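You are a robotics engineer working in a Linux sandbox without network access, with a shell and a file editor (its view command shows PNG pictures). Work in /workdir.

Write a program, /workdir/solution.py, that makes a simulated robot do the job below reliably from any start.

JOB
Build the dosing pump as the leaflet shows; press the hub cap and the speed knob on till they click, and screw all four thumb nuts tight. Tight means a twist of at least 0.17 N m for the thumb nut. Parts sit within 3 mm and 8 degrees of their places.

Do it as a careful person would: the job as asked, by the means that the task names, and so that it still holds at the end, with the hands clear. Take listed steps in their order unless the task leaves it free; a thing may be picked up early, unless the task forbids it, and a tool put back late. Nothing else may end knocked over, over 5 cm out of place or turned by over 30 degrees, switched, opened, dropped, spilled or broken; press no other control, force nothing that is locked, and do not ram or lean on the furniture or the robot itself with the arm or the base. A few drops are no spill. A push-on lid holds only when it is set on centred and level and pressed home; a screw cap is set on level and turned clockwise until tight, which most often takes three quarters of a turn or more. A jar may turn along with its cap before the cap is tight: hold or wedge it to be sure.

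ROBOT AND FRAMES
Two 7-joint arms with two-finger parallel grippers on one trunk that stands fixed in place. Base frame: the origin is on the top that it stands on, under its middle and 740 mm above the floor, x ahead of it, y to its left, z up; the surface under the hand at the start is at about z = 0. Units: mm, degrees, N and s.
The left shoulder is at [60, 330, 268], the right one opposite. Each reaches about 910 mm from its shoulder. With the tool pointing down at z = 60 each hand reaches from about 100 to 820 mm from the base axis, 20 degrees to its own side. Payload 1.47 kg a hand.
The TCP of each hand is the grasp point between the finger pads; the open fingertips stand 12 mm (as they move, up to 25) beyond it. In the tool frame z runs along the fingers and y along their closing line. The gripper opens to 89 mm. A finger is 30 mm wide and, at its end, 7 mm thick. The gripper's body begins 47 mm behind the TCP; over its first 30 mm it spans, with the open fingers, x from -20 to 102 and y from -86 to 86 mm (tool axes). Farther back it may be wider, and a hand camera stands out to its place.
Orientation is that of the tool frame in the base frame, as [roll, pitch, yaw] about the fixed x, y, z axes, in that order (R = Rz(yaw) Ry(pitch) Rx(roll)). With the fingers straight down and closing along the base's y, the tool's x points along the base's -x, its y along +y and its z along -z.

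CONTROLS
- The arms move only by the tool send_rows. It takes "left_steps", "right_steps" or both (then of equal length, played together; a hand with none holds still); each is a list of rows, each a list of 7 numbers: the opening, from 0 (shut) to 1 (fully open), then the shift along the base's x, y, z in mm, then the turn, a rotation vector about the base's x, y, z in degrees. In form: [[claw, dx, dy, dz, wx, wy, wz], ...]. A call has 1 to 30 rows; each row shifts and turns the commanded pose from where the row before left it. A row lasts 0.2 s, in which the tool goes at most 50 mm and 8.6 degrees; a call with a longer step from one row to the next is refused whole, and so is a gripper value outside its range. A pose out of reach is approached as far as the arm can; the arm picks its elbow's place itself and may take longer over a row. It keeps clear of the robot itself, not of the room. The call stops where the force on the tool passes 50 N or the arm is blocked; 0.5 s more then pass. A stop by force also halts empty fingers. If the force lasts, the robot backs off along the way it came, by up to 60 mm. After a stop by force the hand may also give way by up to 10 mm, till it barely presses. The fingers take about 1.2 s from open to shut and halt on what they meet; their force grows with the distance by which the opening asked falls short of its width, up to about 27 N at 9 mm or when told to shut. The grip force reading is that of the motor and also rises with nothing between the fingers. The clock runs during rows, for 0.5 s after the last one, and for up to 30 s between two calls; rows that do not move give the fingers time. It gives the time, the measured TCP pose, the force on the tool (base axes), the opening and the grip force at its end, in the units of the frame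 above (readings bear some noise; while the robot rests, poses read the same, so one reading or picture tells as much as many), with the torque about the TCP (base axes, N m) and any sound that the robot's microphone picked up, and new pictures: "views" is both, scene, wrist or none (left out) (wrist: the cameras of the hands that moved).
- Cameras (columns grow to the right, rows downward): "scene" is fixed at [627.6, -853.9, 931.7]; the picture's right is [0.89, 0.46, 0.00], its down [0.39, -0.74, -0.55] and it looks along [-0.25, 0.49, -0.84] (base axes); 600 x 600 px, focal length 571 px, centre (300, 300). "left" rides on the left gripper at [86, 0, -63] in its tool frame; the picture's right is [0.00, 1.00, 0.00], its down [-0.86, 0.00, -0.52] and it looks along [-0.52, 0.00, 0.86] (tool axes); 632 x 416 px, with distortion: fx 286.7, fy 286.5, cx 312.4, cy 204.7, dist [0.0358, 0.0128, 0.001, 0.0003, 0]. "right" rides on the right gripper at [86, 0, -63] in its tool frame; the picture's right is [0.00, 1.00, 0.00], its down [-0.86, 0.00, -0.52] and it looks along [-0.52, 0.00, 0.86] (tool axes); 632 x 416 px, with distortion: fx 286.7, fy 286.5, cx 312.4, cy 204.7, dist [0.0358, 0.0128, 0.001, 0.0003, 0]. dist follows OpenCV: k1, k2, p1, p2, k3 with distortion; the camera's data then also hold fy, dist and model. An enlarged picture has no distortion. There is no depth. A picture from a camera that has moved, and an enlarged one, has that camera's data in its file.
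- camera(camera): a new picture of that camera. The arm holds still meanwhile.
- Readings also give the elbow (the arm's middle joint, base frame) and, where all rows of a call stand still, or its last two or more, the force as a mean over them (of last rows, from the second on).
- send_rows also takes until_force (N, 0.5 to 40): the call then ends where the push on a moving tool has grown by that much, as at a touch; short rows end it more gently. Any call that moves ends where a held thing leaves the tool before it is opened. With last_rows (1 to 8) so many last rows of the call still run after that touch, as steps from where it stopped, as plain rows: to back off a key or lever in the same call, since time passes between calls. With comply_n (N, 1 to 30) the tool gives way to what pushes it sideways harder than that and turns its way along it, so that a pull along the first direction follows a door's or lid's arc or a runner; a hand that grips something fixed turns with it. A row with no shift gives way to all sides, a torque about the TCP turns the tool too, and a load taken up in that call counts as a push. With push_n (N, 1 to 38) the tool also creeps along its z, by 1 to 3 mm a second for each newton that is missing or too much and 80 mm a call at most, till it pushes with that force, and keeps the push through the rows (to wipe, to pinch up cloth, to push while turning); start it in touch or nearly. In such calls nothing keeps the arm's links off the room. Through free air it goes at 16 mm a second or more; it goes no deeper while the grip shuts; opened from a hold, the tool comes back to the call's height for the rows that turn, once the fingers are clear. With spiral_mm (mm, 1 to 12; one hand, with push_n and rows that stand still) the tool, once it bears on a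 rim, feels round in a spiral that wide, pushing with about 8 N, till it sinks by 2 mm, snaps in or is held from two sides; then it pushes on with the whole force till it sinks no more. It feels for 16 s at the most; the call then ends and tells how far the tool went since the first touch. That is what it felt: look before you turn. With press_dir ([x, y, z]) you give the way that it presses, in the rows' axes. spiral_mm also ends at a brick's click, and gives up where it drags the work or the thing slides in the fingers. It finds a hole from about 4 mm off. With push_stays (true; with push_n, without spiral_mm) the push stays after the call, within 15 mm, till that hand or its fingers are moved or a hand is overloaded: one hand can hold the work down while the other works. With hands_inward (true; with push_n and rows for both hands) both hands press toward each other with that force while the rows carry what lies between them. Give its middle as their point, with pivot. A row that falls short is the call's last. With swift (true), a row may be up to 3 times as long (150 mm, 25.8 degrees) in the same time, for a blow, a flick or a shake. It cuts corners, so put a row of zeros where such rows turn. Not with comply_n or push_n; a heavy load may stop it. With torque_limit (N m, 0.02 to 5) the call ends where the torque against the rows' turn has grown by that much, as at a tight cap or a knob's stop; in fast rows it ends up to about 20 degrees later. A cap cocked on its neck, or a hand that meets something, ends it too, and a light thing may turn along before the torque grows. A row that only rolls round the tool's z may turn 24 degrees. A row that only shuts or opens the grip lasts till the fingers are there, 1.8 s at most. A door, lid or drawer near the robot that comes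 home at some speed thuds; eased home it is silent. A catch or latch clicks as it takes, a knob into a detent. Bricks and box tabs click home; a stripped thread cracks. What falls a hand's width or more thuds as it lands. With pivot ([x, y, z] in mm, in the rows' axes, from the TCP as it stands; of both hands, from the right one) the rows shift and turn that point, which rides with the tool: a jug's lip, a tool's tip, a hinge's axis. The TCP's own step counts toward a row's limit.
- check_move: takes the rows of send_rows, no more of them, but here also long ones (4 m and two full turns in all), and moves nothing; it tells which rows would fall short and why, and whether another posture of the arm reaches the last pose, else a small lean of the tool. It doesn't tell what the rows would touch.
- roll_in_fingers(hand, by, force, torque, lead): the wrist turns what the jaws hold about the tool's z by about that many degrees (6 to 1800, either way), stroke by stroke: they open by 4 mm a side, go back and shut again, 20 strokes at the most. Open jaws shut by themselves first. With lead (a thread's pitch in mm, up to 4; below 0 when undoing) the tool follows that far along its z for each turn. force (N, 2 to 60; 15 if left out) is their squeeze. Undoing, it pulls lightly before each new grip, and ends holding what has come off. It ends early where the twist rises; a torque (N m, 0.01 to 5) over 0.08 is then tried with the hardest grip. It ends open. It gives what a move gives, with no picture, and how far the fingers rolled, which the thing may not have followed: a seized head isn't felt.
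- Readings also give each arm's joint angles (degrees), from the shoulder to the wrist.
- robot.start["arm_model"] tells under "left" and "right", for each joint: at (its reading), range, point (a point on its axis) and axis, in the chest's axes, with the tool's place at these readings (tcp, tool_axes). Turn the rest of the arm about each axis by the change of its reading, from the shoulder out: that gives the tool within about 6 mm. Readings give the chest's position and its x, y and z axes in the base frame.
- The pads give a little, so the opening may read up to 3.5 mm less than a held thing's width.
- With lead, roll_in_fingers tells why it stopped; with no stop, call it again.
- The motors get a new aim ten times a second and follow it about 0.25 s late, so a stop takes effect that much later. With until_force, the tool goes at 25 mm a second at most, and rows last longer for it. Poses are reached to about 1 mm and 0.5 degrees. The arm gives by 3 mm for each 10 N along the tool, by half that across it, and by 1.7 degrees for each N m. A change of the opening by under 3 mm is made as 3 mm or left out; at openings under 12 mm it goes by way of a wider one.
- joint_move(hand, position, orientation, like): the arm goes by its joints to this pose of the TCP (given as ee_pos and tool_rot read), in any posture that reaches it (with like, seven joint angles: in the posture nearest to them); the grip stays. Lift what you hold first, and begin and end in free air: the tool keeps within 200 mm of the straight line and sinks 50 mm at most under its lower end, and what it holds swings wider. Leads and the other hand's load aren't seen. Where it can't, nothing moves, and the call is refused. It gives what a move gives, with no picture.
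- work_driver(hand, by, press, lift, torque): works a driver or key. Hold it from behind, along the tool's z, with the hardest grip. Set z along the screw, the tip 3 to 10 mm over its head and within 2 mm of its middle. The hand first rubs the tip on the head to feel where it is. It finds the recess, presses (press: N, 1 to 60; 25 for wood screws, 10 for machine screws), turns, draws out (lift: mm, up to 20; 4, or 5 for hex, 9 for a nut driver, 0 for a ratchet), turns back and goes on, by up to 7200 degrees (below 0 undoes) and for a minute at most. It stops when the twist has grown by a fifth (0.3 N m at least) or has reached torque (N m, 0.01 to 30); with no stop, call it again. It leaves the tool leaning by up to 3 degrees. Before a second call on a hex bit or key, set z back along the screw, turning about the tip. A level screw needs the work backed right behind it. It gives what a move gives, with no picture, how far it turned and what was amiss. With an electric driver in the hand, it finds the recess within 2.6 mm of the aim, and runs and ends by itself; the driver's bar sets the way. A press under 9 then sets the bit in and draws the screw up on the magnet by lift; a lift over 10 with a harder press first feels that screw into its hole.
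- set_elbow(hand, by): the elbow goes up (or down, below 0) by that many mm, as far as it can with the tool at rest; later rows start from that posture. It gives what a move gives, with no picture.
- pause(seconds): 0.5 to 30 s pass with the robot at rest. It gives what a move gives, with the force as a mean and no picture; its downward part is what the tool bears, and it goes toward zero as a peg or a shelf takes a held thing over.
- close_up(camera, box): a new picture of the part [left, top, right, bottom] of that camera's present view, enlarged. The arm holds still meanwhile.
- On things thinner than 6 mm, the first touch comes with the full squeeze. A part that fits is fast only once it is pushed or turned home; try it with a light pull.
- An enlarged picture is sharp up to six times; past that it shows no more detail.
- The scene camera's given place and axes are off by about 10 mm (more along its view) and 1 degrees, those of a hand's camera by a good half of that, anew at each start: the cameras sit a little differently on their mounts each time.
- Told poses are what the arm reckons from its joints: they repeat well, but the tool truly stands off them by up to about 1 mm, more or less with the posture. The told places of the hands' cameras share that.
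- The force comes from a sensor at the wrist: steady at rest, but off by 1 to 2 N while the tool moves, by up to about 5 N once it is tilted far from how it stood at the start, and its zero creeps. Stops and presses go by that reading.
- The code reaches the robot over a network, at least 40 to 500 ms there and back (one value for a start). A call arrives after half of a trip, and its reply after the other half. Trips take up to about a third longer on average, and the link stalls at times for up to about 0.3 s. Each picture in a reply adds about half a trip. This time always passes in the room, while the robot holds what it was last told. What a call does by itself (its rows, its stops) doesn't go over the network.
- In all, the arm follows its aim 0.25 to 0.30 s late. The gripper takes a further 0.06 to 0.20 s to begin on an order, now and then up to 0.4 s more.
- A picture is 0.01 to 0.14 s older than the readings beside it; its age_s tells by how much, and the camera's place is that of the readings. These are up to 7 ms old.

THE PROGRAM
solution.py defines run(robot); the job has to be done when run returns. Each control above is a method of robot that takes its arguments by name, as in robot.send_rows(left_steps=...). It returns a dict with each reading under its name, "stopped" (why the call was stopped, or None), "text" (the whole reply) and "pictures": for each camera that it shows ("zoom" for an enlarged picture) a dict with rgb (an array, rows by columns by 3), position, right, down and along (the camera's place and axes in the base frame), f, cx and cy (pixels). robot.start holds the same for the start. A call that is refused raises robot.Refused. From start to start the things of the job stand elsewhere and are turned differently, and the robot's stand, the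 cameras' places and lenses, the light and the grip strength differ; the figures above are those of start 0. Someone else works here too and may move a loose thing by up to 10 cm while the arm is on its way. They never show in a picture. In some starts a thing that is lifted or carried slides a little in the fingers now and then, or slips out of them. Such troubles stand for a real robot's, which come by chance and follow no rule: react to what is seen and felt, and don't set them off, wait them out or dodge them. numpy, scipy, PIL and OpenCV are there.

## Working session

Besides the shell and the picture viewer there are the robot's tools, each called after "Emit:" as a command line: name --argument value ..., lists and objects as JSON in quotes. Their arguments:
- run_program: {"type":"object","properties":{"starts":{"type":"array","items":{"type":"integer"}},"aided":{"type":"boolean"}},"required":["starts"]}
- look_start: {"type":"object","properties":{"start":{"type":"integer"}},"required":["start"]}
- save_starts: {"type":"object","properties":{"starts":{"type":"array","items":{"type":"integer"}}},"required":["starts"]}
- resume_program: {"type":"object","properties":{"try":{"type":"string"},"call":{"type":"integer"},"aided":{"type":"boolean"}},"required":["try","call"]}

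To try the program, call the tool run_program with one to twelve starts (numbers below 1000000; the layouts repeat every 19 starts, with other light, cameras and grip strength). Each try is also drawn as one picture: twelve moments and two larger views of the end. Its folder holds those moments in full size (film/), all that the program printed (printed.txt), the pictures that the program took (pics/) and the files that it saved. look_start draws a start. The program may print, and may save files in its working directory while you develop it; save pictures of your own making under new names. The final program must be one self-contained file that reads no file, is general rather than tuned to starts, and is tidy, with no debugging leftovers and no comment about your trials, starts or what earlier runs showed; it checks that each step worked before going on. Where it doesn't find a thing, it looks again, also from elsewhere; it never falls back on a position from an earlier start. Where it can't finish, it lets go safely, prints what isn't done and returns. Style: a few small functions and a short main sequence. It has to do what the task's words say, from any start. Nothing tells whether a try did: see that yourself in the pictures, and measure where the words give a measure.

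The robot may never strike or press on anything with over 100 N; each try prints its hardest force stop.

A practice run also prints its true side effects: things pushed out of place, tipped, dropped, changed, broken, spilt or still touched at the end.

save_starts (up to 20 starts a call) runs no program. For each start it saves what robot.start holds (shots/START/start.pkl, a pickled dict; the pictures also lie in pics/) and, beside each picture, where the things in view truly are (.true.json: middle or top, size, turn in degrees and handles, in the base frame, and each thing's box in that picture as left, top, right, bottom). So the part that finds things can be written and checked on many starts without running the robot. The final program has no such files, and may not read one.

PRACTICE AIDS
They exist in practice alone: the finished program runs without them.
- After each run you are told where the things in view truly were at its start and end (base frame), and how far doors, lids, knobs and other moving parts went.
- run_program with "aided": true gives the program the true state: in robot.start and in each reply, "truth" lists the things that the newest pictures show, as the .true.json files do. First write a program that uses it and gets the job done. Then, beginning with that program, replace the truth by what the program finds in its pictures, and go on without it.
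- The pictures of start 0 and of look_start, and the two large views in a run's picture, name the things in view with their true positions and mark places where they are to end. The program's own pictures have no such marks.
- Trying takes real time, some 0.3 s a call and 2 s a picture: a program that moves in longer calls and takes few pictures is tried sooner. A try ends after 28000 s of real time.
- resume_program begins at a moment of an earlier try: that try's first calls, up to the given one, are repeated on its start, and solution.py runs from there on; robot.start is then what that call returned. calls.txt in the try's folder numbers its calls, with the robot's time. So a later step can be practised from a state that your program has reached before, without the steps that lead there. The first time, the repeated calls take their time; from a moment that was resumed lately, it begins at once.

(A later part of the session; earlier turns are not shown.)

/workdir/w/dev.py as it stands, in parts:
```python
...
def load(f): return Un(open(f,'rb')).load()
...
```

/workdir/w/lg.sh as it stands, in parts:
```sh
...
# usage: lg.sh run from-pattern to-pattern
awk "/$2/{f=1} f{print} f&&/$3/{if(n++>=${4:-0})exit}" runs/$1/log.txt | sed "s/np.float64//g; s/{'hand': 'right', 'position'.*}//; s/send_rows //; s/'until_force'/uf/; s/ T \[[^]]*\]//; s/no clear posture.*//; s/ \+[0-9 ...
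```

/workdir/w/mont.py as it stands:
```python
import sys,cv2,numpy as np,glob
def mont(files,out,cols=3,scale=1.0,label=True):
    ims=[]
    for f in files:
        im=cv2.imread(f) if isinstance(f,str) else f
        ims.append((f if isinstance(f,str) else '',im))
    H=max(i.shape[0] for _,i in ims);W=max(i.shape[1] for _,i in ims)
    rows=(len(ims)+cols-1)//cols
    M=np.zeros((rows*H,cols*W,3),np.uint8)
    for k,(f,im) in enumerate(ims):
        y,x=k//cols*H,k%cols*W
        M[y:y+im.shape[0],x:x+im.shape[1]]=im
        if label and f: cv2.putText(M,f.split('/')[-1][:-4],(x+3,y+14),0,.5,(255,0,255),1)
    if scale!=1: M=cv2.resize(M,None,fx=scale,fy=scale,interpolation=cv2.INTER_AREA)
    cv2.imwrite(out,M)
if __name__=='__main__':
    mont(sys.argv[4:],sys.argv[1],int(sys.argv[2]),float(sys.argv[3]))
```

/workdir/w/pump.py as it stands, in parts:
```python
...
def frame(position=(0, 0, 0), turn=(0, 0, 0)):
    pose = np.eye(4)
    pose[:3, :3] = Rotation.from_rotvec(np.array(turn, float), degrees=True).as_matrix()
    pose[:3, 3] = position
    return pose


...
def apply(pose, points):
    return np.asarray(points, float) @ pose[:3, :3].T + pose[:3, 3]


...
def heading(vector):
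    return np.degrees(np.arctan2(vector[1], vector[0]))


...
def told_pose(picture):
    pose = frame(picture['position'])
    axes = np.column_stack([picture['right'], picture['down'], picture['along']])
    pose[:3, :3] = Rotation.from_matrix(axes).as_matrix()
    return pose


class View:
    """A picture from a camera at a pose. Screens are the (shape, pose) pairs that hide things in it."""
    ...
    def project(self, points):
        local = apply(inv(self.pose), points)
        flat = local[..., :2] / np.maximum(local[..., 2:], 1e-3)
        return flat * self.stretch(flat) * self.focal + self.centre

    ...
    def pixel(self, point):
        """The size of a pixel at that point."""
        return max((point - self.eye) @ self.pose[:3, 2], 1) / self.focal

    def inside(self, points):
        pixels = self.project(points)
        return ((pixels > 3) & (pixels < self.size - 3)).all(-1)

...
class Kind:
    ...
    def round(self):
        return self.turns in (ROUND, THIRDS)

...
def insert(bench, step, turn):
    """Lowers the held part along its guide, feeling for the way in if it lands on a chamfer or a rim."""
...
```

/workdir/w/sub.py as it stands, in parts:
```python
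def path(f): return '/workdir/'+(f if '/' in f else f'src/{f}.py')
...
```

View /workdir/w/m1.png

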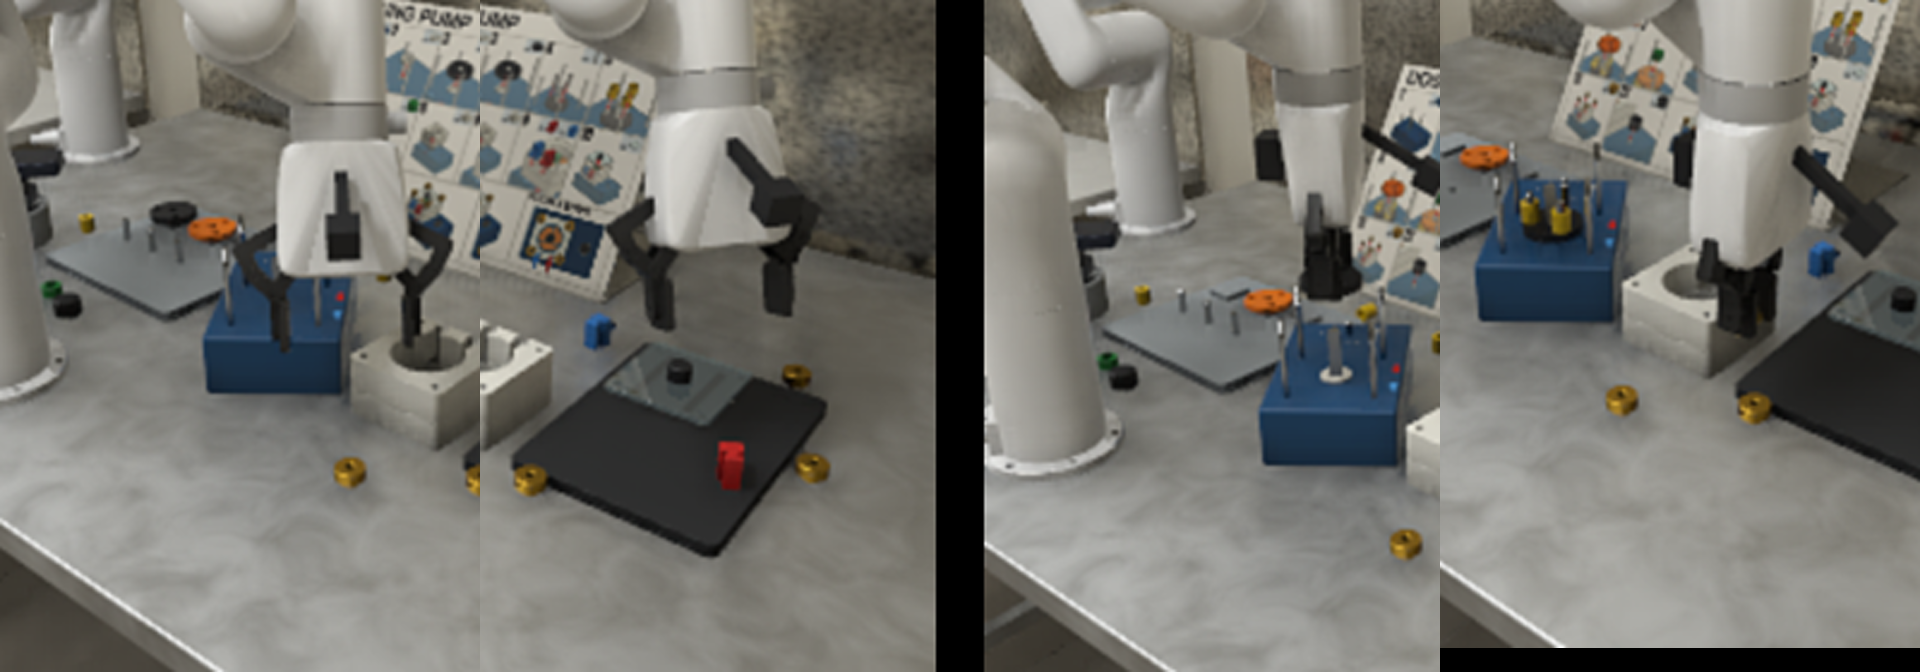

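```bash
cd /workdir && cat > w/hb.py <<'E'
import sys; sys.path.insert(0,'/workdir/w')
import pickle,glob,cv2,numpy as np,pump as P
from mont import mont
c=[]
for f in sorted(glob.glob('shots/*/start.pkl')):
    s=pickle.load(open(f,'rb')); p=s['pictures']['scene']; v=P.View(p,P.told_pose(p))
    for h in ('left','right'):
        T=P.frame(s[h+'_ee_pos']); T[:3,:3]=P.Rotation.from_euler('xyz',s[h+'_tool_rot'],degrees=True).as_matrix()
        e=P.apply(P.inv(T),v.eye); pt=P.apply(T,(0,0,-100))
        if v.inside(P.apply(T,[(0,0,-150),(0,0,0)])).all(): c.append((P.heading(e),e,v,T,f))
def show(item):
    _,e,v,T,f=item; pt=P.apply(T,(0,0,-90)); m=v.project(pt); half=int(120/v.pixel(pt)); k=440/(2*half)
    M=np.array([[k,0,-(m[0]-half)*k],[0,k,-(m[1]-half)*k]]); im=cv2.warpAffine(v.picture['rgb'][:,:,::-1],M,(440,440),flags=cv2.INTER_CUBIC)
    for b in (P.box((-70,-30),(-25,25),(-135,-82)),P.box((-15,15),(44,52),(-30,12))):
        q=(v.project(P.apply(T,b))@M[:,:2].T+M[:,2]).astype(int)
        for i,j in [(0,1),(1,2),(2,3),(3,0),(4,5),(5,6),(6,7),(7,4),(0,4),(1,5),(2,6),(3,7)]: cv2.line(im,tuple(q[i]),tuple(q[j]),(0,255,0),1)
    cv2.putText(im,f'{f[6:9]} {np.round(e)}',(3,14),0,.45,(255,0,255),1); return im
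side=sorted(c,key=lambda i:abs(abs(i[0])-100)+P.norm(i[1])/30)[:4]; back=sorted(c,key=lambda i:abs(abs(i[0])-180)+P.norm(i[1])/30)[:4]
mont([show(i) for i in side+back],'w/m1.png',4,1)
E
python3 w/hb.py
```

```text
(no output)
```

View /workdir/w/m1.png

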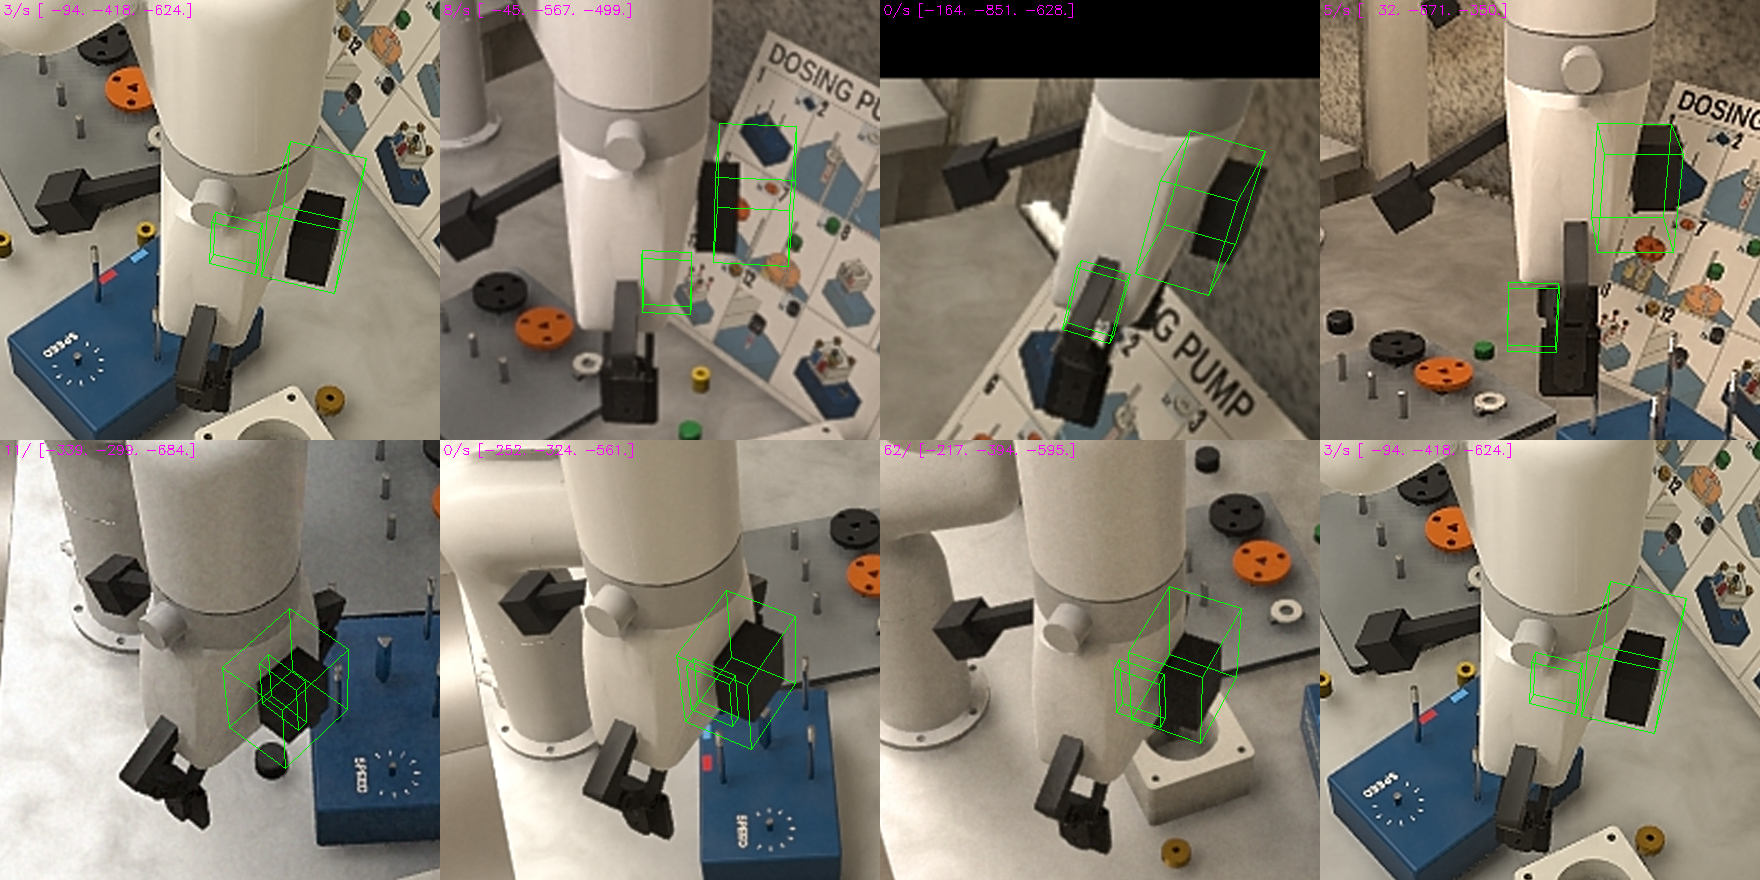

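```bash
cd /workdir && for d in runs/054_* runs/039_* ; do grep -h -A22 "righting.*pick" $d/log.txt | grep "righting\|feel left\|travel" | awk '/righting/{print; n=0; next} {if(/travel/) t=$0; else if(n++==1) print "      ", substr(t,index(t,"(")), substr($0,index($0,"feel"),18)}' | sed "s/np.float64//g; s/\[ *[0-9]* *[0-9]*s *[0-9]*r\]//" | cut -c1-170 | sed "s/^/${d:14} /"; done
```

```text
211  righting roller (185.8,-294.4,11.9 y1.3 l0.0) ('pick', '(189.1,-291.1,44.1 roll195 tilt-22.0 wr240)', 'w', (18.0), 'tipping', 0, 'cost', (2.9))
211        (484.9,-710.0,92.5 roll180 tilt-21.8 wr681) [-36.  47. -10.  69.   7.  86.  -4.] feel left 1.1 off 
211  righting hub cap (-12.3,-259.3,-0.1 y0.8 l0.0) ('pick', '(-19.1,-252.5,30.3 roll180 tilt-22.0 wr223)', 'w', (22.0), 'tipping', 0, 'cost', (5.9))
211        (488.6,-713.5,90.5 roll180 tilt-22.1 wr688) [-31.  50. -19.  66.  12.  88.  -7.] feel left 3.2 off 
211  righting outlet fitting (775.1,-581.0,-0.1 y40.3 l0.0) ('pick', '(770.7,-575.8,29.9 roll147 tilt12.0 wr699)', 'w', (17.6), 'tipping', 0, 'cost', (2.4))
211        (417.5,-643.9,88.7 roll179 tilt12.2 wr412) [-18.   8. -22. 138.   6.  23.  -4.] feel left 3.7 off 
216  righting thumb nut (772.3,-541.6,0.3 y0.0 l0.0) ('pick', '(769.2,-538.4,29.4 roll149 tilt12.0 wr685)', 'w', (25.0), 'tipping', 0, 'cost', (2.6))
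216        (420.3,-646.6,91.0 roll179 tilt12.3 wr416) [-39.   8.  -2. 137.   0.  23.   0.] feel left 3.5 off 
216  righting speed knob (126.5,-263.8,0.3 y0.2 l0.0) ('pick', '(135.6,-254.7,30.5 roll180 tilt-22.0 wr219)', 'w', (28.0), 'tipping', 0, 'cost', (4.2))
216        (433.8,-659.5,89.8 roll180 tilt-22.3 wr612) [-24.  34. -22.  94.  11.  77.  -8.] feel left 3.0 off 
219  righting roller (139.1,-263.5,9.0 y127.5 l90.0) ('pick', '(159.0,-248.2,30.4 roll179 tilt-22.0 wr241)', 'w', (18.0), 'tipping', 90, 'cost', (7.0))
219        (402.4,-653.1,85.4 roll263 tilt68.1 wr346) [ -88.   19.   23.  141.   98.   56. -158.] feel left 4.0 off 
219  righting roller (124.5,-224.5,0.0 y-1.3 l0.0) ('pick', '(127.2,-221.7,30.4 roll173 tilt-22.0 wr238)', 'w', (18.0), 'tipping', 0, 'cost', (2.6))
219        (427.0,-652.5,91.2 roll180 tilt-21.8 wr600) [-30.  30. -13.  98.   6.  74.  -4.] feel left 2.8 off 
219  righting hub cap (195.9,-388.3,0.0 y0.2 l0.0) ('pick', '(200.0,-390.7,29.1 roll175 tilt-12.0 wr215)', 'w', (22.0), 'tipping', 0, 'cost', (3.7))
219        (428.0,-653.3,88.6 roll193 tilt-12.0 wr550) [-14.  25. -29. 110.  10.  60. -21.] feel left 2.7 off 
219  righting thumb nut (762.0,-549.5,0.0 y-0.1 l0.0) ('pick', '(760.3,-547.7,29.1 roll150 tilt12.0 wr679)', 'w', (25.0), 'tipping', 0, 'cost', (2.6))
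219        (421.5,-649.4,90.2 roll198 tilt12.4 wr421) [-52.   9.  10. 136.   5.  24. -21.] feel left 3.6 off 
220  righting roller (103.5,-209.2,0.3 y-0.5 l0.0) ('pick', '(106.2,-206.4,30.7 roll167 tilt-22.0 wr239)', 'w', (18.0), 'tipping', 0, 'cost', (2.6))
220        (427.8,-653.0,91.1 roll180 tilt-21.8 wr601) [-23.  32. -22.  97.  11.  75.  -8.] feel left 3.0 off 
220  righting roller (199.0,-340.1,0.3 y-1.0 l0.0) ('pick', '(199.0,-346.4,31.0 roll142 tilt-33.0 wr227)', 'w', (18.0), 'tipping', 0, 'cost', (3.0))
220        (429.5,-655.6,90.8 roll180 tilt-32.9 wr655) [-28.  42. -19.  81.  10.  92.  -8.] feel left 2.8 off 
220  righting outlet fitting (577.9,-670.5,14.7 y-117.5 l96.7) ('pick', '(564.3,-664.5,37.3 roll109 tilt-0.0 wr605)', 'w', (31.2), 'tipping', 0, 'cost', (3.2))
220        (531.8,-367.5,97.5 roll180 tilt0.1 wr473) [-11.  11.   6. 126.  -2.  42.   1.] feel left 2.7 off 
220  righting outlet fitting (531.1,-352.3,9.1 y84.5 l90.0) ('pick', '(531.6,-375.5,30.0 roll103 tilt-22.0 wr487)', 'w', (38.2), 'tipping', 90, 'cost', (6.6))
220        (524.9,-384.7,83.2 roll278 tilt67.9 wr417) [ -64.   28.   34.  132.   74.   56. -150.] feel left 3.5 off 
220  righting thumb nut (632.1,-692.3,12.8 y16.5 l90.0) ('pick', '(638.3,-713.4,29.8 roll140 tilt-0.0 wr694)', 'w', (25.0), 'tipping', 0, 'cost', (4.0))
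220        (551.7,-369.0,91.4 roll180 tilt0.1 wr493) [-25.  16.  21. 122.  -8.  43.   6.] feel left 3.1 off 
220  righting thumb nut (528.3,-366.8,11.4 y85.9 l90.4) ('pick', '(552.0,-368.6,29.2 roll180 tilt-22.0 wr606)', 'w', (24.9), 'tipping', 90, 'cost', (4.5))
220        (406.2,-651.6,84.2 roll262 tilt68.0 wr345) [ -90.   19.   26.  141.   99.   54. -158.] feel left 3.9 off 
220  righting speed knob (273.5,-380.3,0.3 y-0.2 l0.0) ('pick', '(272.4,-384.4,29.2 roll105 tilt-12.0 wr227)', 'w', (28.0), 'tipping', 0, 'cost', (2.5))
220        (541.6,-368.3,89.1 roll180 tilt-12.2 wr547) [-21.  22.  18. 111.  -7.  60.   6.] feel left 3.1 off 
221  righting roller (72.8,-1.1,9.5 y44.5 l90.0) ('pick', '(90.4,-19.0,30.9 roll70 tilt-22.0 wr255)', 'w', (18.0), 'tipping', 90, 'cost', (7.0))
221        (403.5,-652.3,86.2 roll262 tilt68.0 wr345) [ -89.   19.   24.  141.   99.   55. -158.] feel left 4.6 off 
221  righting roller (49.5,-205.3,0.5 y-0.9 l0.0) ('pick', '(53.8,-201.0,30.9 roll154 tilt-22.0 wr221)', 'w', (18.0), 'tipping', 0, 'cost', (2.6))
221        (428.9,-654.0,90.5 roll180 tilt-22.1 wr604) [-18.  34. -29.  96.  15.  76. -10.] feel left 3.1 off 
221  righting inlet fitting (761.5,-507.1,9.3 y-40.5 l90.0) ('pick', '(769.2,-517.2,28.8 roll152 tilt12.0 wr678)', 'w', (38.2), 'tipping', 0, 'cost', (3.5))
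221        (422.8,-649.3,88.4 roll197 tilt12.1 wr423) [-15.  10. -27. 135.  18.  25. -30.] feel left 2.8 off 
221  righting inlet fitting (413.1,-642.2,9.3 y-26.6 l90.0) ('pick', '(432.4,-654.9,30.2 roll192 tilt-22.0 wr604)', 'w', (38.2), 'tipping', 90, 'cost', (6.6))
221        (402.7,-651.7,83.2 roll263 tilt67.6 wr346) [ -87.   19.   22.  141.   98.   55. -158.] feel left 3.5 off 
221  righting inlet fitting (485.3,-484.2,9.3 y-49.6 l90.0) ('pick', '(473.9,-474.9,26.2 roll150 tilt-0.0 wr439)', 'w', (38.2), 'tipping', 0, 'cost', (3.1))
221        (424.3,-650.4,85.8 roll150 tilt-0.1 wr485) [-17.  16. -25. 124.  10.  42.  22.] feel left 3.6 off 
221  righting inlet fitting (432.4,-663.8,9.3 y-70.7 l90.0) ('pick', '(422.2,-643.0,30.2 roll322 tilt-22.0 wr385)', 'w', (38.2), 'tipping', 90, 'cost', (6.6))
221        (403.6,-651.7,84.5 roll262 tilt67.7 wr345) [ -88.   19.   23.  141.   99.   55. -158.] feel left 2.2 off 
224  righting roller (57.5,-172.5,0.3 y-0.9 l0.0) ('pick', '(58.5,-170.7,29.5 roll158 tilt-12.0 wr215)', 'w', (18.0), 'tipping', 0, 'cost', (2.3))
224        (369.0,-595.3,89.5 roll180 tilt-12.2 wr471) [ -5.  11. -36. 129.   8.  55.  -6.] feel left 2.8 off 
224  righting inlet fitting (749.2,-586.6,12.3 y54.1 l91.0) ('pick', '(766.0,-587.6,31.0 roll188 tilt12.0 wr690)', 'w', (38.6), 'tipping', 0, 'cost', (3.8))
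224        (427.0,-481.5,88.7 roll180 tilt12.0 wr335) [  5.  -6. -29. 153.  -8.  20.   6.] feel left 2.4 off 
224  righting inlet fitting (409.9,-478.7,9.7 y99.7 l89.4) ('pick', '(432.2,-484.5,30.7 roll181 tilt-22.0 wr515)', 'w', (38.4), 'tipping', 89, 'cost', (6.5))
224        (408.4,-492.4,83.8 roll286 tilt67.5 wr354) [ -76.   15.   19.  146.   76.   66. -158.] feel left 3.6 off 
225  righting roller (167.9,-289.3,0.4 y-0.5 l0.0) ('pick', '(175.2,-282.0,30.8 roll192 tilt-22.0 wr233)', 'w', (18.0), 'tipping', 0, 'cost', (3.2))
225        (375.6,-600.5,91.0 roll180 tilt-22.0 wr528) [-16.  19. -26. 117.   8.  68.  -7.] feel left 3.0 off 
225  righting outlet fitting (775.8,-559.8,9.2 y-33.5 l90.0) ('pick', '(784.7,-568.9,28.7 roll163 tilt12.0 wr703)', 'w', (38.2), 'tipping', 0, 'cost', (3.5))
225        (449.4,-451.8,87.9 roll180 tilt12.3 wr344) [  3.  -4. -21. 152.  -4.  20.   3.] feel left 3.3 off 
225  righting outlet fitting (439.4,-446.3,9.3 y-69.3 l88.9) ('pick', '(460.4,-455.8,30.3 roll180 tilt-22.0 wr532)', 'w', (38.4), 'tipping', 89, 'cost', (6.3))
225  righting outlet fitting (414.6,-556.3,9.2 y-83.0 l90.0) ('pick', '(409.1,-533.9,30.1 roll292 tilt-22.0 wr348)', 'w', (38.2), 'tipping', 90, 'cost', (6.6))
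225  righting outlet fitting (319.3,-604.6,9.2 y164.7 l90.0) ('pick', '(297.9,-596.0,30.1 roll46 tilt-22.0 wr269)', 'w', (38.2), 'tipping', 90, 'cost', (6.6))
225        (437.6,-466.8,83.5 roll285 tilt68.1 wr369) [ -79.   19.   29.  143.   74.   63. -157.] feel left 4.4 off 
225  righting speed knob (72.6,-217.4,0.4 y-0.4 l0.0) ('pick', '(75.4,-207.0,30.6 roll176 tilt-22.0 wr236)', 'w', (28.0), 'tipping', 0, 'cost', (3.7))
225        (547.7,-368.6,90.1 roll180 tilt-22.1 wr602) [  6.  31. -12.  97.   6.  75.  -4.] feel left 2.9 off 
227  righting roller (281.3,-99.2,9.5 y124.3 l90.0) ('pick', '(300.6,-86.0,31.8 roll172 tilt-22.0 wr453)', 'w', (18.0), 'tipping', 90, 'cost', (7.1))
227  righting roller (216.9,-378.9,0.5 y0.2 l0.0) ('pick', '(216.9,-385.0,30.9 roll137 tilt-22.0 wr229)', 'w', (18.0), 'tipping', 0, 'cost', (2.6))
227        (400.9,-626.4,91.3 roll180 tilt-21.8 wr563) [-29.  24. -14. 108.   5.  71.  -4.] feel left 2.8 off 
227  righting roller (341.6,-172.8,9.5 y124.1 l90.0) ('pick', '(362.4,-158.7,30.9 roll183 tilt-22.0 wr460)', 'w', (18.0), 'tipping', 90, 'cost', (7.0))
227        (374.3,-624.2,85.6 roll267 tilt68.2 wr315) [ -82.   13.   13.  148.   98.   61. -160.] feel left 3.1 off 
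227  righting hub cap (32.9,-216.6,13.5 y0.6 l180.0) ('pick', '(20.8,-209.7,30.9 roll202 tilt-22.0 wr223)', 'w', (22.0), 'tipping', 90, 'cost', (6.7))
227  righting hub cap (425.7,-733.4,11.5 y54.5 l90.0) ('pick', '(446.1,-748.0,30.9 roll190 tilt-22.0 wr679)', 'w', (22.0), 'tipping', 90, 'cost', (7.4))
227        (376.6,-623.7,85.5 roll267 tilt68.0 wr315) [ -81.   13.   13.  148.   98.   61. -160.] feel left 2.9 off 
227  righting outlet fitting (397.8,-626.1,16.9 y-103.4 l90.0) ('pick', '(427.1,-633.1,31.7 roll201 tilt-22.0 wr579)', 'w', (17.6), 'tipping', 90, 'cost', (3.1))
227        (413.4,-651.0,89.7 roll261 tilt67.5 wr347) [ -88.   18.   25.  140.   99.   54. -157.] feel left 2.9 off 
229  righting roller (359.4,-79.4,9.3 y132.5 l90.0) ('pick', '(366.8,-72.7,30.9 roll92 tilt-0.0 wr400)', 'w', (20.0), 'tipping', 0, 'cost', (2.6))
229        (424.5,-650.8,89.4 roll180 tilt-0.1 wr486) [-13.  16. -29. 124.  12.  43.  -8.] feel left 2.8 off 
229  righting roller (417.8,-658.3,9.3 y139.0 l90.0) ('pick', '(434.3,-639.3,30.7 roll256 tilt-22.0 wr501)', 'w', (18.0), 'tipping', 90, 'cost', (7.0))
229        (403.6,-651.8,85.4 roll263 tilt68.6 wr344) [ -88.   19.   23.  141.   99.   56. -159.] feel left 4.2 off 
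229  righting hub cap (78.9,-163.0,13.3 y0.0 l180.0) ('pick', '(60.4,-163.0,25.1 roll31 tilt68.0 wr324)', 'w', (22.0), 'tipping', -90, 'cost', (6.4))
229        (443.0,-654.1,90.9 roll204 tilt-21.9 wr602) [-16.  33. -24.  97.   2.  72. -29.] feel left 2.9 off 
229  righting hub cap (430.9,-652.1,11.3 y-101.2 l90.0) ('pick', '(406.3,-647.3,30.7 roll40 tilt-22.0 wr378)', 'w', (22.0), 'tipping', 90, 'cost', (7.4))
229        (404.5,-651.2,85.4 roll263 tilt68.6 wr345) [ -88.   19.   22.  141.   99.   56. -158.] feel left 2.7 off 
229  righting speed knob (103.5,-208.8,0.3 y0.2 l0.0) ('pick', '(106.5,-205.8,30.5 roll167 tilt-22.0 wr239)', 'w', (28.0), 'tipping', 0, 'cost', (3.1))
229        (427.9,-653.6,90.7 roll180 tilt-21.7 wr601) [-23.  32. -23.  97.  11.  75.  -8.] feel left 2.5 off 
231  righting roller (175.5,-236.3,0.1 y-0.0 l0.0) ('pick', '(178.4,-233.4,29.3 roll184 tilt-12.0 wr215)', 'w', (18.0), 'tipping', 0, 'cost', (2.3))
231        (427.4,-652.9,88.8 roll180 tilt-11.8 wr550) [-13.  26. -32. 110.  15.  61. -11.] feel left 2.9 off 
231  righting thumb nut (831.9,-501.1,0.1 y0.2 l0.0) ('pick', '(828.6,-499.2,30.6 roll159 tilt25.0 wr667)', 'w', (25.0), 'tipping', 0, 'cost', (3.3))
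231        (534.5,-314.4,91.4 roll238 tilt25.0 wr396) [-64.  14.  62. 140.  22.  18. -72.] feel left 3.9 off 
232  righting roller (75.8,-216.9,-0.6 y-0.1 l0.0) ('pick', '(78.5,-206.9,29.8 roll177 tilt-22.0 wr237)', 'w', (18.0), 'tipping', 0, 'cost', (3.2))
232        (404.4,-628.7,90.3 roll180 tilt-22.1 wr569) [-27.  25. -16. 106.   6.  72.  -5.] feel left 3.2 off 
232  righting speed knob (138.5,-255.0,-0.6 y0.2 l0.0) ('pick', '(143.3,-250.2,29.9 roll181 tilt-33.0 wr279)', 'w', (28.0), 'tipping', 0, 'cost', (3.7))
232        (429.5,-654.7,90.6 roll180 tilt-33.0 wr655) [-34.  41. -11.  81.   6.  91.  -4.] feel left 2.5 off 
234  righting roller (113.2,-229.1,-0.1 y-0.8 l0.0) ('pick', '(118.4,-220.1,30.3 roll179 tilt-22.0 wr237)', 'w', (18.0), 'tipping', 0, 'cost', (3.3))
234        (432.0,-657.6,89.6 roll180 tilt-21.8 wr607) [-24.  33. -21.  96.  10.  76.  -7.] feel left 3.4 off 
234  righting roller (212.5,-306.6,-0.1 y0.1 l0.0) ('pick', '(212.5,-322.4,30.6 roll136 tilt-33.0 wr218)', 'w', (18.0), 'tipping', 0, 'cost', (4.2))
234  righting roller (40.2,-177.7,-0.1 y-0.5 l0.0) ('pick', '(41.2,-173.7,29.1 roll164 tilt-12.0 wr217)', 'w', (18.0), 'tipping', 0, 'cost', (2.3))
234        (427.4,-653.0,89.6 roll180 tilt-11.9 wr551) [-14.  26. -31. 110.  14.  61. -10.] feel left 2.9 off 
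234  righting roller (141.7,-275.9,-0.1 y-0.1 l0.0) ('pick', '(150.6,-267.0,30.3 roll185 tilt-22.0 wr222)', 'w', (18.0), 'tipping', 0, 'cost', (3.8))
234        (434.2,-659.5,90.2 roll180 tilt-21.8 wr610) [-30.  32. -14.  95.   7.  76.  -5.] feel left 3.0 off 
234  righting inlet fitting (798.1,-523.8,-0.1 y156.6 l0.0) ('pick', '(796.1,-520.0,30.2 roll170 tilt12.0 wr699)', 'w', (38.2), 'tipping', 0, 'cost', (3.2))
234        (337.3,-562.7,90.8 roll179 tilt12.2 wr299) [-11. -14. -32. 160. -20.  21.  15.] feel left 2.8 off 
127  righting roller (186.8,-296.7,0.7 y-0.6 l0.0) ('pick', '(190.0,-308.8,30.8 roll336 tilt68.0 wr319)', 'w', (18.0), 'tipping', 0, 'cost', (4.7))
127        (412.2,-650.8,90.9 roll261 tilt67.8 wr345) [ -65.   16.    2.  141.  102.   60. -156.] feel left 2.9 off 
127  righting roller (198.6,-336.8,0.7 y-0.8 l0.0) ('pick', '(200.3,-342.9,31.4 roll148 tilt-33.0 wr250)', 'w', (18.0), 'tipping', 0, 'cost', (3.0))
127        (429.6,-655.6,90.5 roll180 tilt-32.7 wr655) [-42.  41.   0.  82.   0.  90.   0.] feel left 3.3 off 
127  righting outlet fitting (621.0,-348.3,11.3 y-171.2 l91.7) ('pick', '(602.0,-335.2,31.5 roll310 tilt-22.0 wr463)', 'w', (38.5), 'tipping', 90, 'cost', (6.1))
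127        (403.2,-652.1,82.9 roll263 tilt68.0 wr347) [ -53.   18.  -13.  141.  102.   66. -157.] feel left 4.1 off 
127  righting thumb nut (806.6,-527.4,0.7 y-0.2 l0.0) ('pick', '(800.3,-525.7,29.8 roll180 tilt12.0 wr703)', 'w', (25.0), 'tipping', 0, 'cost', (2.8))
127        (420.2,-646.1,89.2 roll180 tilt12.0 wr417) [-14.   9. -26. 137.   9.  23.  -7.] feel left 3.1 off 
128  righting roller (86.7,-2.2,1.0 y-0.0 l0.0) ('pick', '(88.7,-2.2,30.2 roll106 tilt-12.0 wr340)', 'w', (18.0), 'tipping', 0, 'cost', (2.3))
128        (426.1,-651.5,90.0 roll180 tilt-11.7 wr548) [-37.  22.  -5. 110.   2.  59.  -2.] feel left 3.2 off 
128  righting speed knob (217.5,-369.5,1.0 y-0.3 l0.0) ('pick', '(217.5,-373.8,31.2 roll135 tilt-22.0 wr222)', 'w', (28.0), 'tipping', 0, 'cost', (3.1))
128        (427.9,-654.3,91.5 roll180 tilt-22.1 wr603) [-29.  31. -15.  97.   7.  75.  -5.] feel left 2.8 off 
130  righting roller (167.9,-289.2,0.6 y0.5 l0.0) ('pick', '(175.3,-281.9,31.0 roll192 tilt-22.0 wr233)', 'w', (18.0), 'tipping', 0, 'cost', (3.2))
130        (460.8,-684.9,91.4 roll180 tilt-21.8 wr647) [-28.  40. -18.  83.  11.  81.  -7.] feel left 3.3 off 
130  righting outlet fitting (776.3,-559.1,12.2 y75.8 l90.5) ('pick', '(785.3,-568.2,31.3 roll163 tilt12.0 wr703)', 'w', (38.4), 'tipping', 0, 'cost', (3.4))
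130        (450.5,-452.4,91.5 roll180 tilt12.1 wr346) [  5.  -4. -23. 151.  -4.  20.   3.] feel left 5.1 off 
130  righting outlet fitting (438.8,-444.7,9.4 y-18.3 l90.0) ('pick', '(459.7,-454.5,30.3 roll179 tilt-22.0 wr531)', 'w', (38.2), 'tipping', 90, 'cost', (6.6))
130        (437.1,-467.0,84.4 roll285 tilt68.2 wr368) [ -38.   17.  -13.  143.   81.   74. -159.] feel left 3.1 off 
130  righting speed knob (72.8,-217.2,0.6 y-0.1 l0.0) ('pick', '(75.6,-206.9,30.8 roll176 tilt-22.0 wr236)', 'w', (28.0), 'tipping', 0, 'cost', (3.7))
130        (548.1,-368.7,90.9 roll180 tilt-22.0 wr602) [ 16.  33. -25.  97.  12.  76.  -9.] feel left 3.2 off 
131  righting roller (89.6,-222.0,0.2 y0.6 l0.0) ('pick', '(99.1,-212.4,30.9 roll169 tilt-33.0 wr280)', 'w', (18.0), 'tipping', 0, 'cost', (3.6))
131        (434.0,-658.8,90.6 roll180 tilt-33.0 wr661) [-30.  43. -16.  79.   8.  92.  -6.] feel left 3.4 off 
131  righting roller (24.7,-170.8,0.2 y0.1 l0.0) ('pick', '(25.7,-169.1,29.4 roll149 tilt-12.0 wr215)', 'w', (18.0), 'tipping', 0, 'cost', (2.3))
131        (426.9,-651.3,89.2 roll180 tilt-11.8 wr549) [-20.  24. -24. 110.  11.  60.  -8.] feel left 3.2 off 
131  righting hub cap (164.2,-225.8,12.2 y-1.0 l0.0) ('pick', '(167.6,-222.4,41.3 roll180 tilt-12.0 wr215)', 'w', (22.0), 'tipping', 0, 'cost', (3.8))
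131        (428.5,-653.2,89.9 roll180 tilt-12.2 wr554) [-31.  23. -11. 109.   5.  60.  -3.] feel left 2.9 off 
131  righting inlet fitting (800.7,-518.1,0.2 y112.3 l0.0) ('pick', '(794.3,-520.7,30.8 roll223 tilt25.0 wr662)', 'w', (17.6), 'tipping', 0, 'cost', (2.6))
131        (474.7,-418.2,91.4 roll138 tilt25.2 wr321) [ 29.  -2. -42. 150. -57.  16.  82.] feel left 3.3 off 
131  righting speed knob (210.4,-354.7,0.2 y0.5 l0.0) ('pick', '(208.7,-361.3,30.7 roll136 tilt-33.0 wr217)', 'w', (28.0), 'tipping', 0, 'cost', (3.6))
131        (544.5,-310.3,91.3 roll180 tilt-32.9 wr648) [ 3. 39. -1. 84.  0. 90. -0.] feel left 2.5 off 
135  righting roller (185.1,-294.0,12.1 y-1.0 l0.0) ('pick', '(188.4,-290.7,44.3 roll195 tilt-22.0 wr239)', 'w', (18.0), 'tipping', 0, 'cost', (2.9))
135        (484.7,-710.4,92.2 roll180 tilt-22.0 wr683) [-26.  50. -26.  68.  18.  88. -10.] feel left 3.3 off 
135  righting hub cap (-12.0,-260.2,0.1 y0.1 l0.0) ('pick', '(-16.9,-251.8,30.5 roll173 tilt-22.0 wr220)', 'w', (22.0), 'tipping', 0, 'cost', (5.7))
135        (488.2,-712.8,91.9 roll180 tilt-21.8 wr686) [-36.  48.  -9.  67.   6.  87.  -3.] feel left 2.5 off 
135  righting outlet fitting (774.7,-580.7,0.1 y40.3 l0.0) ('pick', '(770.3,-575.6,30.1 roll147 tilt12.0 wr699)', 'w', (17.6), 'tipping', 0, 'cost', (2.4))
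135        (416.9,-644.7,90.0 roll180 tilt12.1 wr413) [-25.   8. -16. 138.   5.  23.  -4.] feel left 3.4 off 
137  righting roller (74.8,-215.7,-0.5 y-0.3 l0.0) ('pick', '(76.9,-207.8,29.9 roll176 tilt-22.0 wr235)', 'w', (18.0), 'tipping', 0, 'cost', (2.7))
137        (401.6,-627.1,89.3 roll180 tilt-22.0 wr565) [-36.  24.  -6. 108.   2.  71.  -2.] feel left 3.5 off 
140  righting thumb nut (773.6,-541.6,-0.2 y-0.3 l0.0) ('pick', '(770.5,-538.4,28.9 roll149 tilt12.0 wr686)', 'w', (25.0), 'tipping', 0, 'cost', (2.6))
140        (420.8,-648.1,91.0 roll180 tilt11.9 wr419) [-31.   8. -10. 136.   3.  24.  -2.] feel left 3.5 off 
140  righting speed knob (127.2,-263.1,-0.2 y-0.5 l0.0) ('pick', '(136.3,-254.0,30.0 roll180 tilt-22.0 wr220)', 'w', (28.0), 'tipping', 0, 'cost', (4.3))
140        (433.8,-659.1,89.1 roll180 tilt-21.9 wr610) [-20.  35. -26.  95.  14.  77. -10.] feel left 2.6 off 
142  righting roller (84.2,-195.4,0.5 y0.1 l0.0) ('pick', '(87.0,-192.7,30.9 roll161 tilt-22.0 wr242)', 'w', (18.0), 'tipping', 0, 'cost', (2.6))
142        (370.6,-597.6,90.9 roll180 tilt-21.8 wr521) [-10.  19. -33. 118.  10.  68.  -8.] feel left 3.0 off 
142  righting inlet fitting (229.3,-476.3,17.9 y116.3 l84.7) ('pick', '(192.2,-506.6,25.1 roll324 tilt68.0 wr376)', 'w', (30.6), 'tipping', 0, 'cost', (6.3))
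```

```bash
cd /workdir; ls runs | tail -30; wc -l src/*.py; cat w/lg.sh
```

```text
043_start209
043_start210
043_start212
043_start213
043_start214
043_start215
043_start217
043_start218
044_start215
045_start213
046_start215
047_start210
048_start210
049_start210
050_start215
051_start215
052_start215
053_start215
054_start211
054_start216
054_start219
054_start220
054_start221
054_start224
054_start225
054_start227
054_start229
054_start231
054_start232
054_start234
  193 src/a_geometry.py
  187 src/b_vision.py
   93 src/c_models.py
   96 src/d_survey.py
  275 src/e_hand.py
   83 src/f_kinds.py
   92 src/g_bench.py
  190 src/h_find.py
  241 src/i_handle.py
  212 src/j_build.py
 1662 total
#!/bin/bash
# usage: lg.sh run from-pattern to-pattern
awk "/$2/{f=1} f{print} f&&/$3/{if(n++>=${4:-0})exit}" runs/$1/log.txt | sed "s/np.float64//g; s/{'hand': 'right', 'position'.*}//; s/send_rows //; s/'until_force'/uf/; s/ T \[[^]]*\]//; s/no clear posture.*//; s/ \+[0-9]*r\]/]/" | cut -c1-${W:-190}
```

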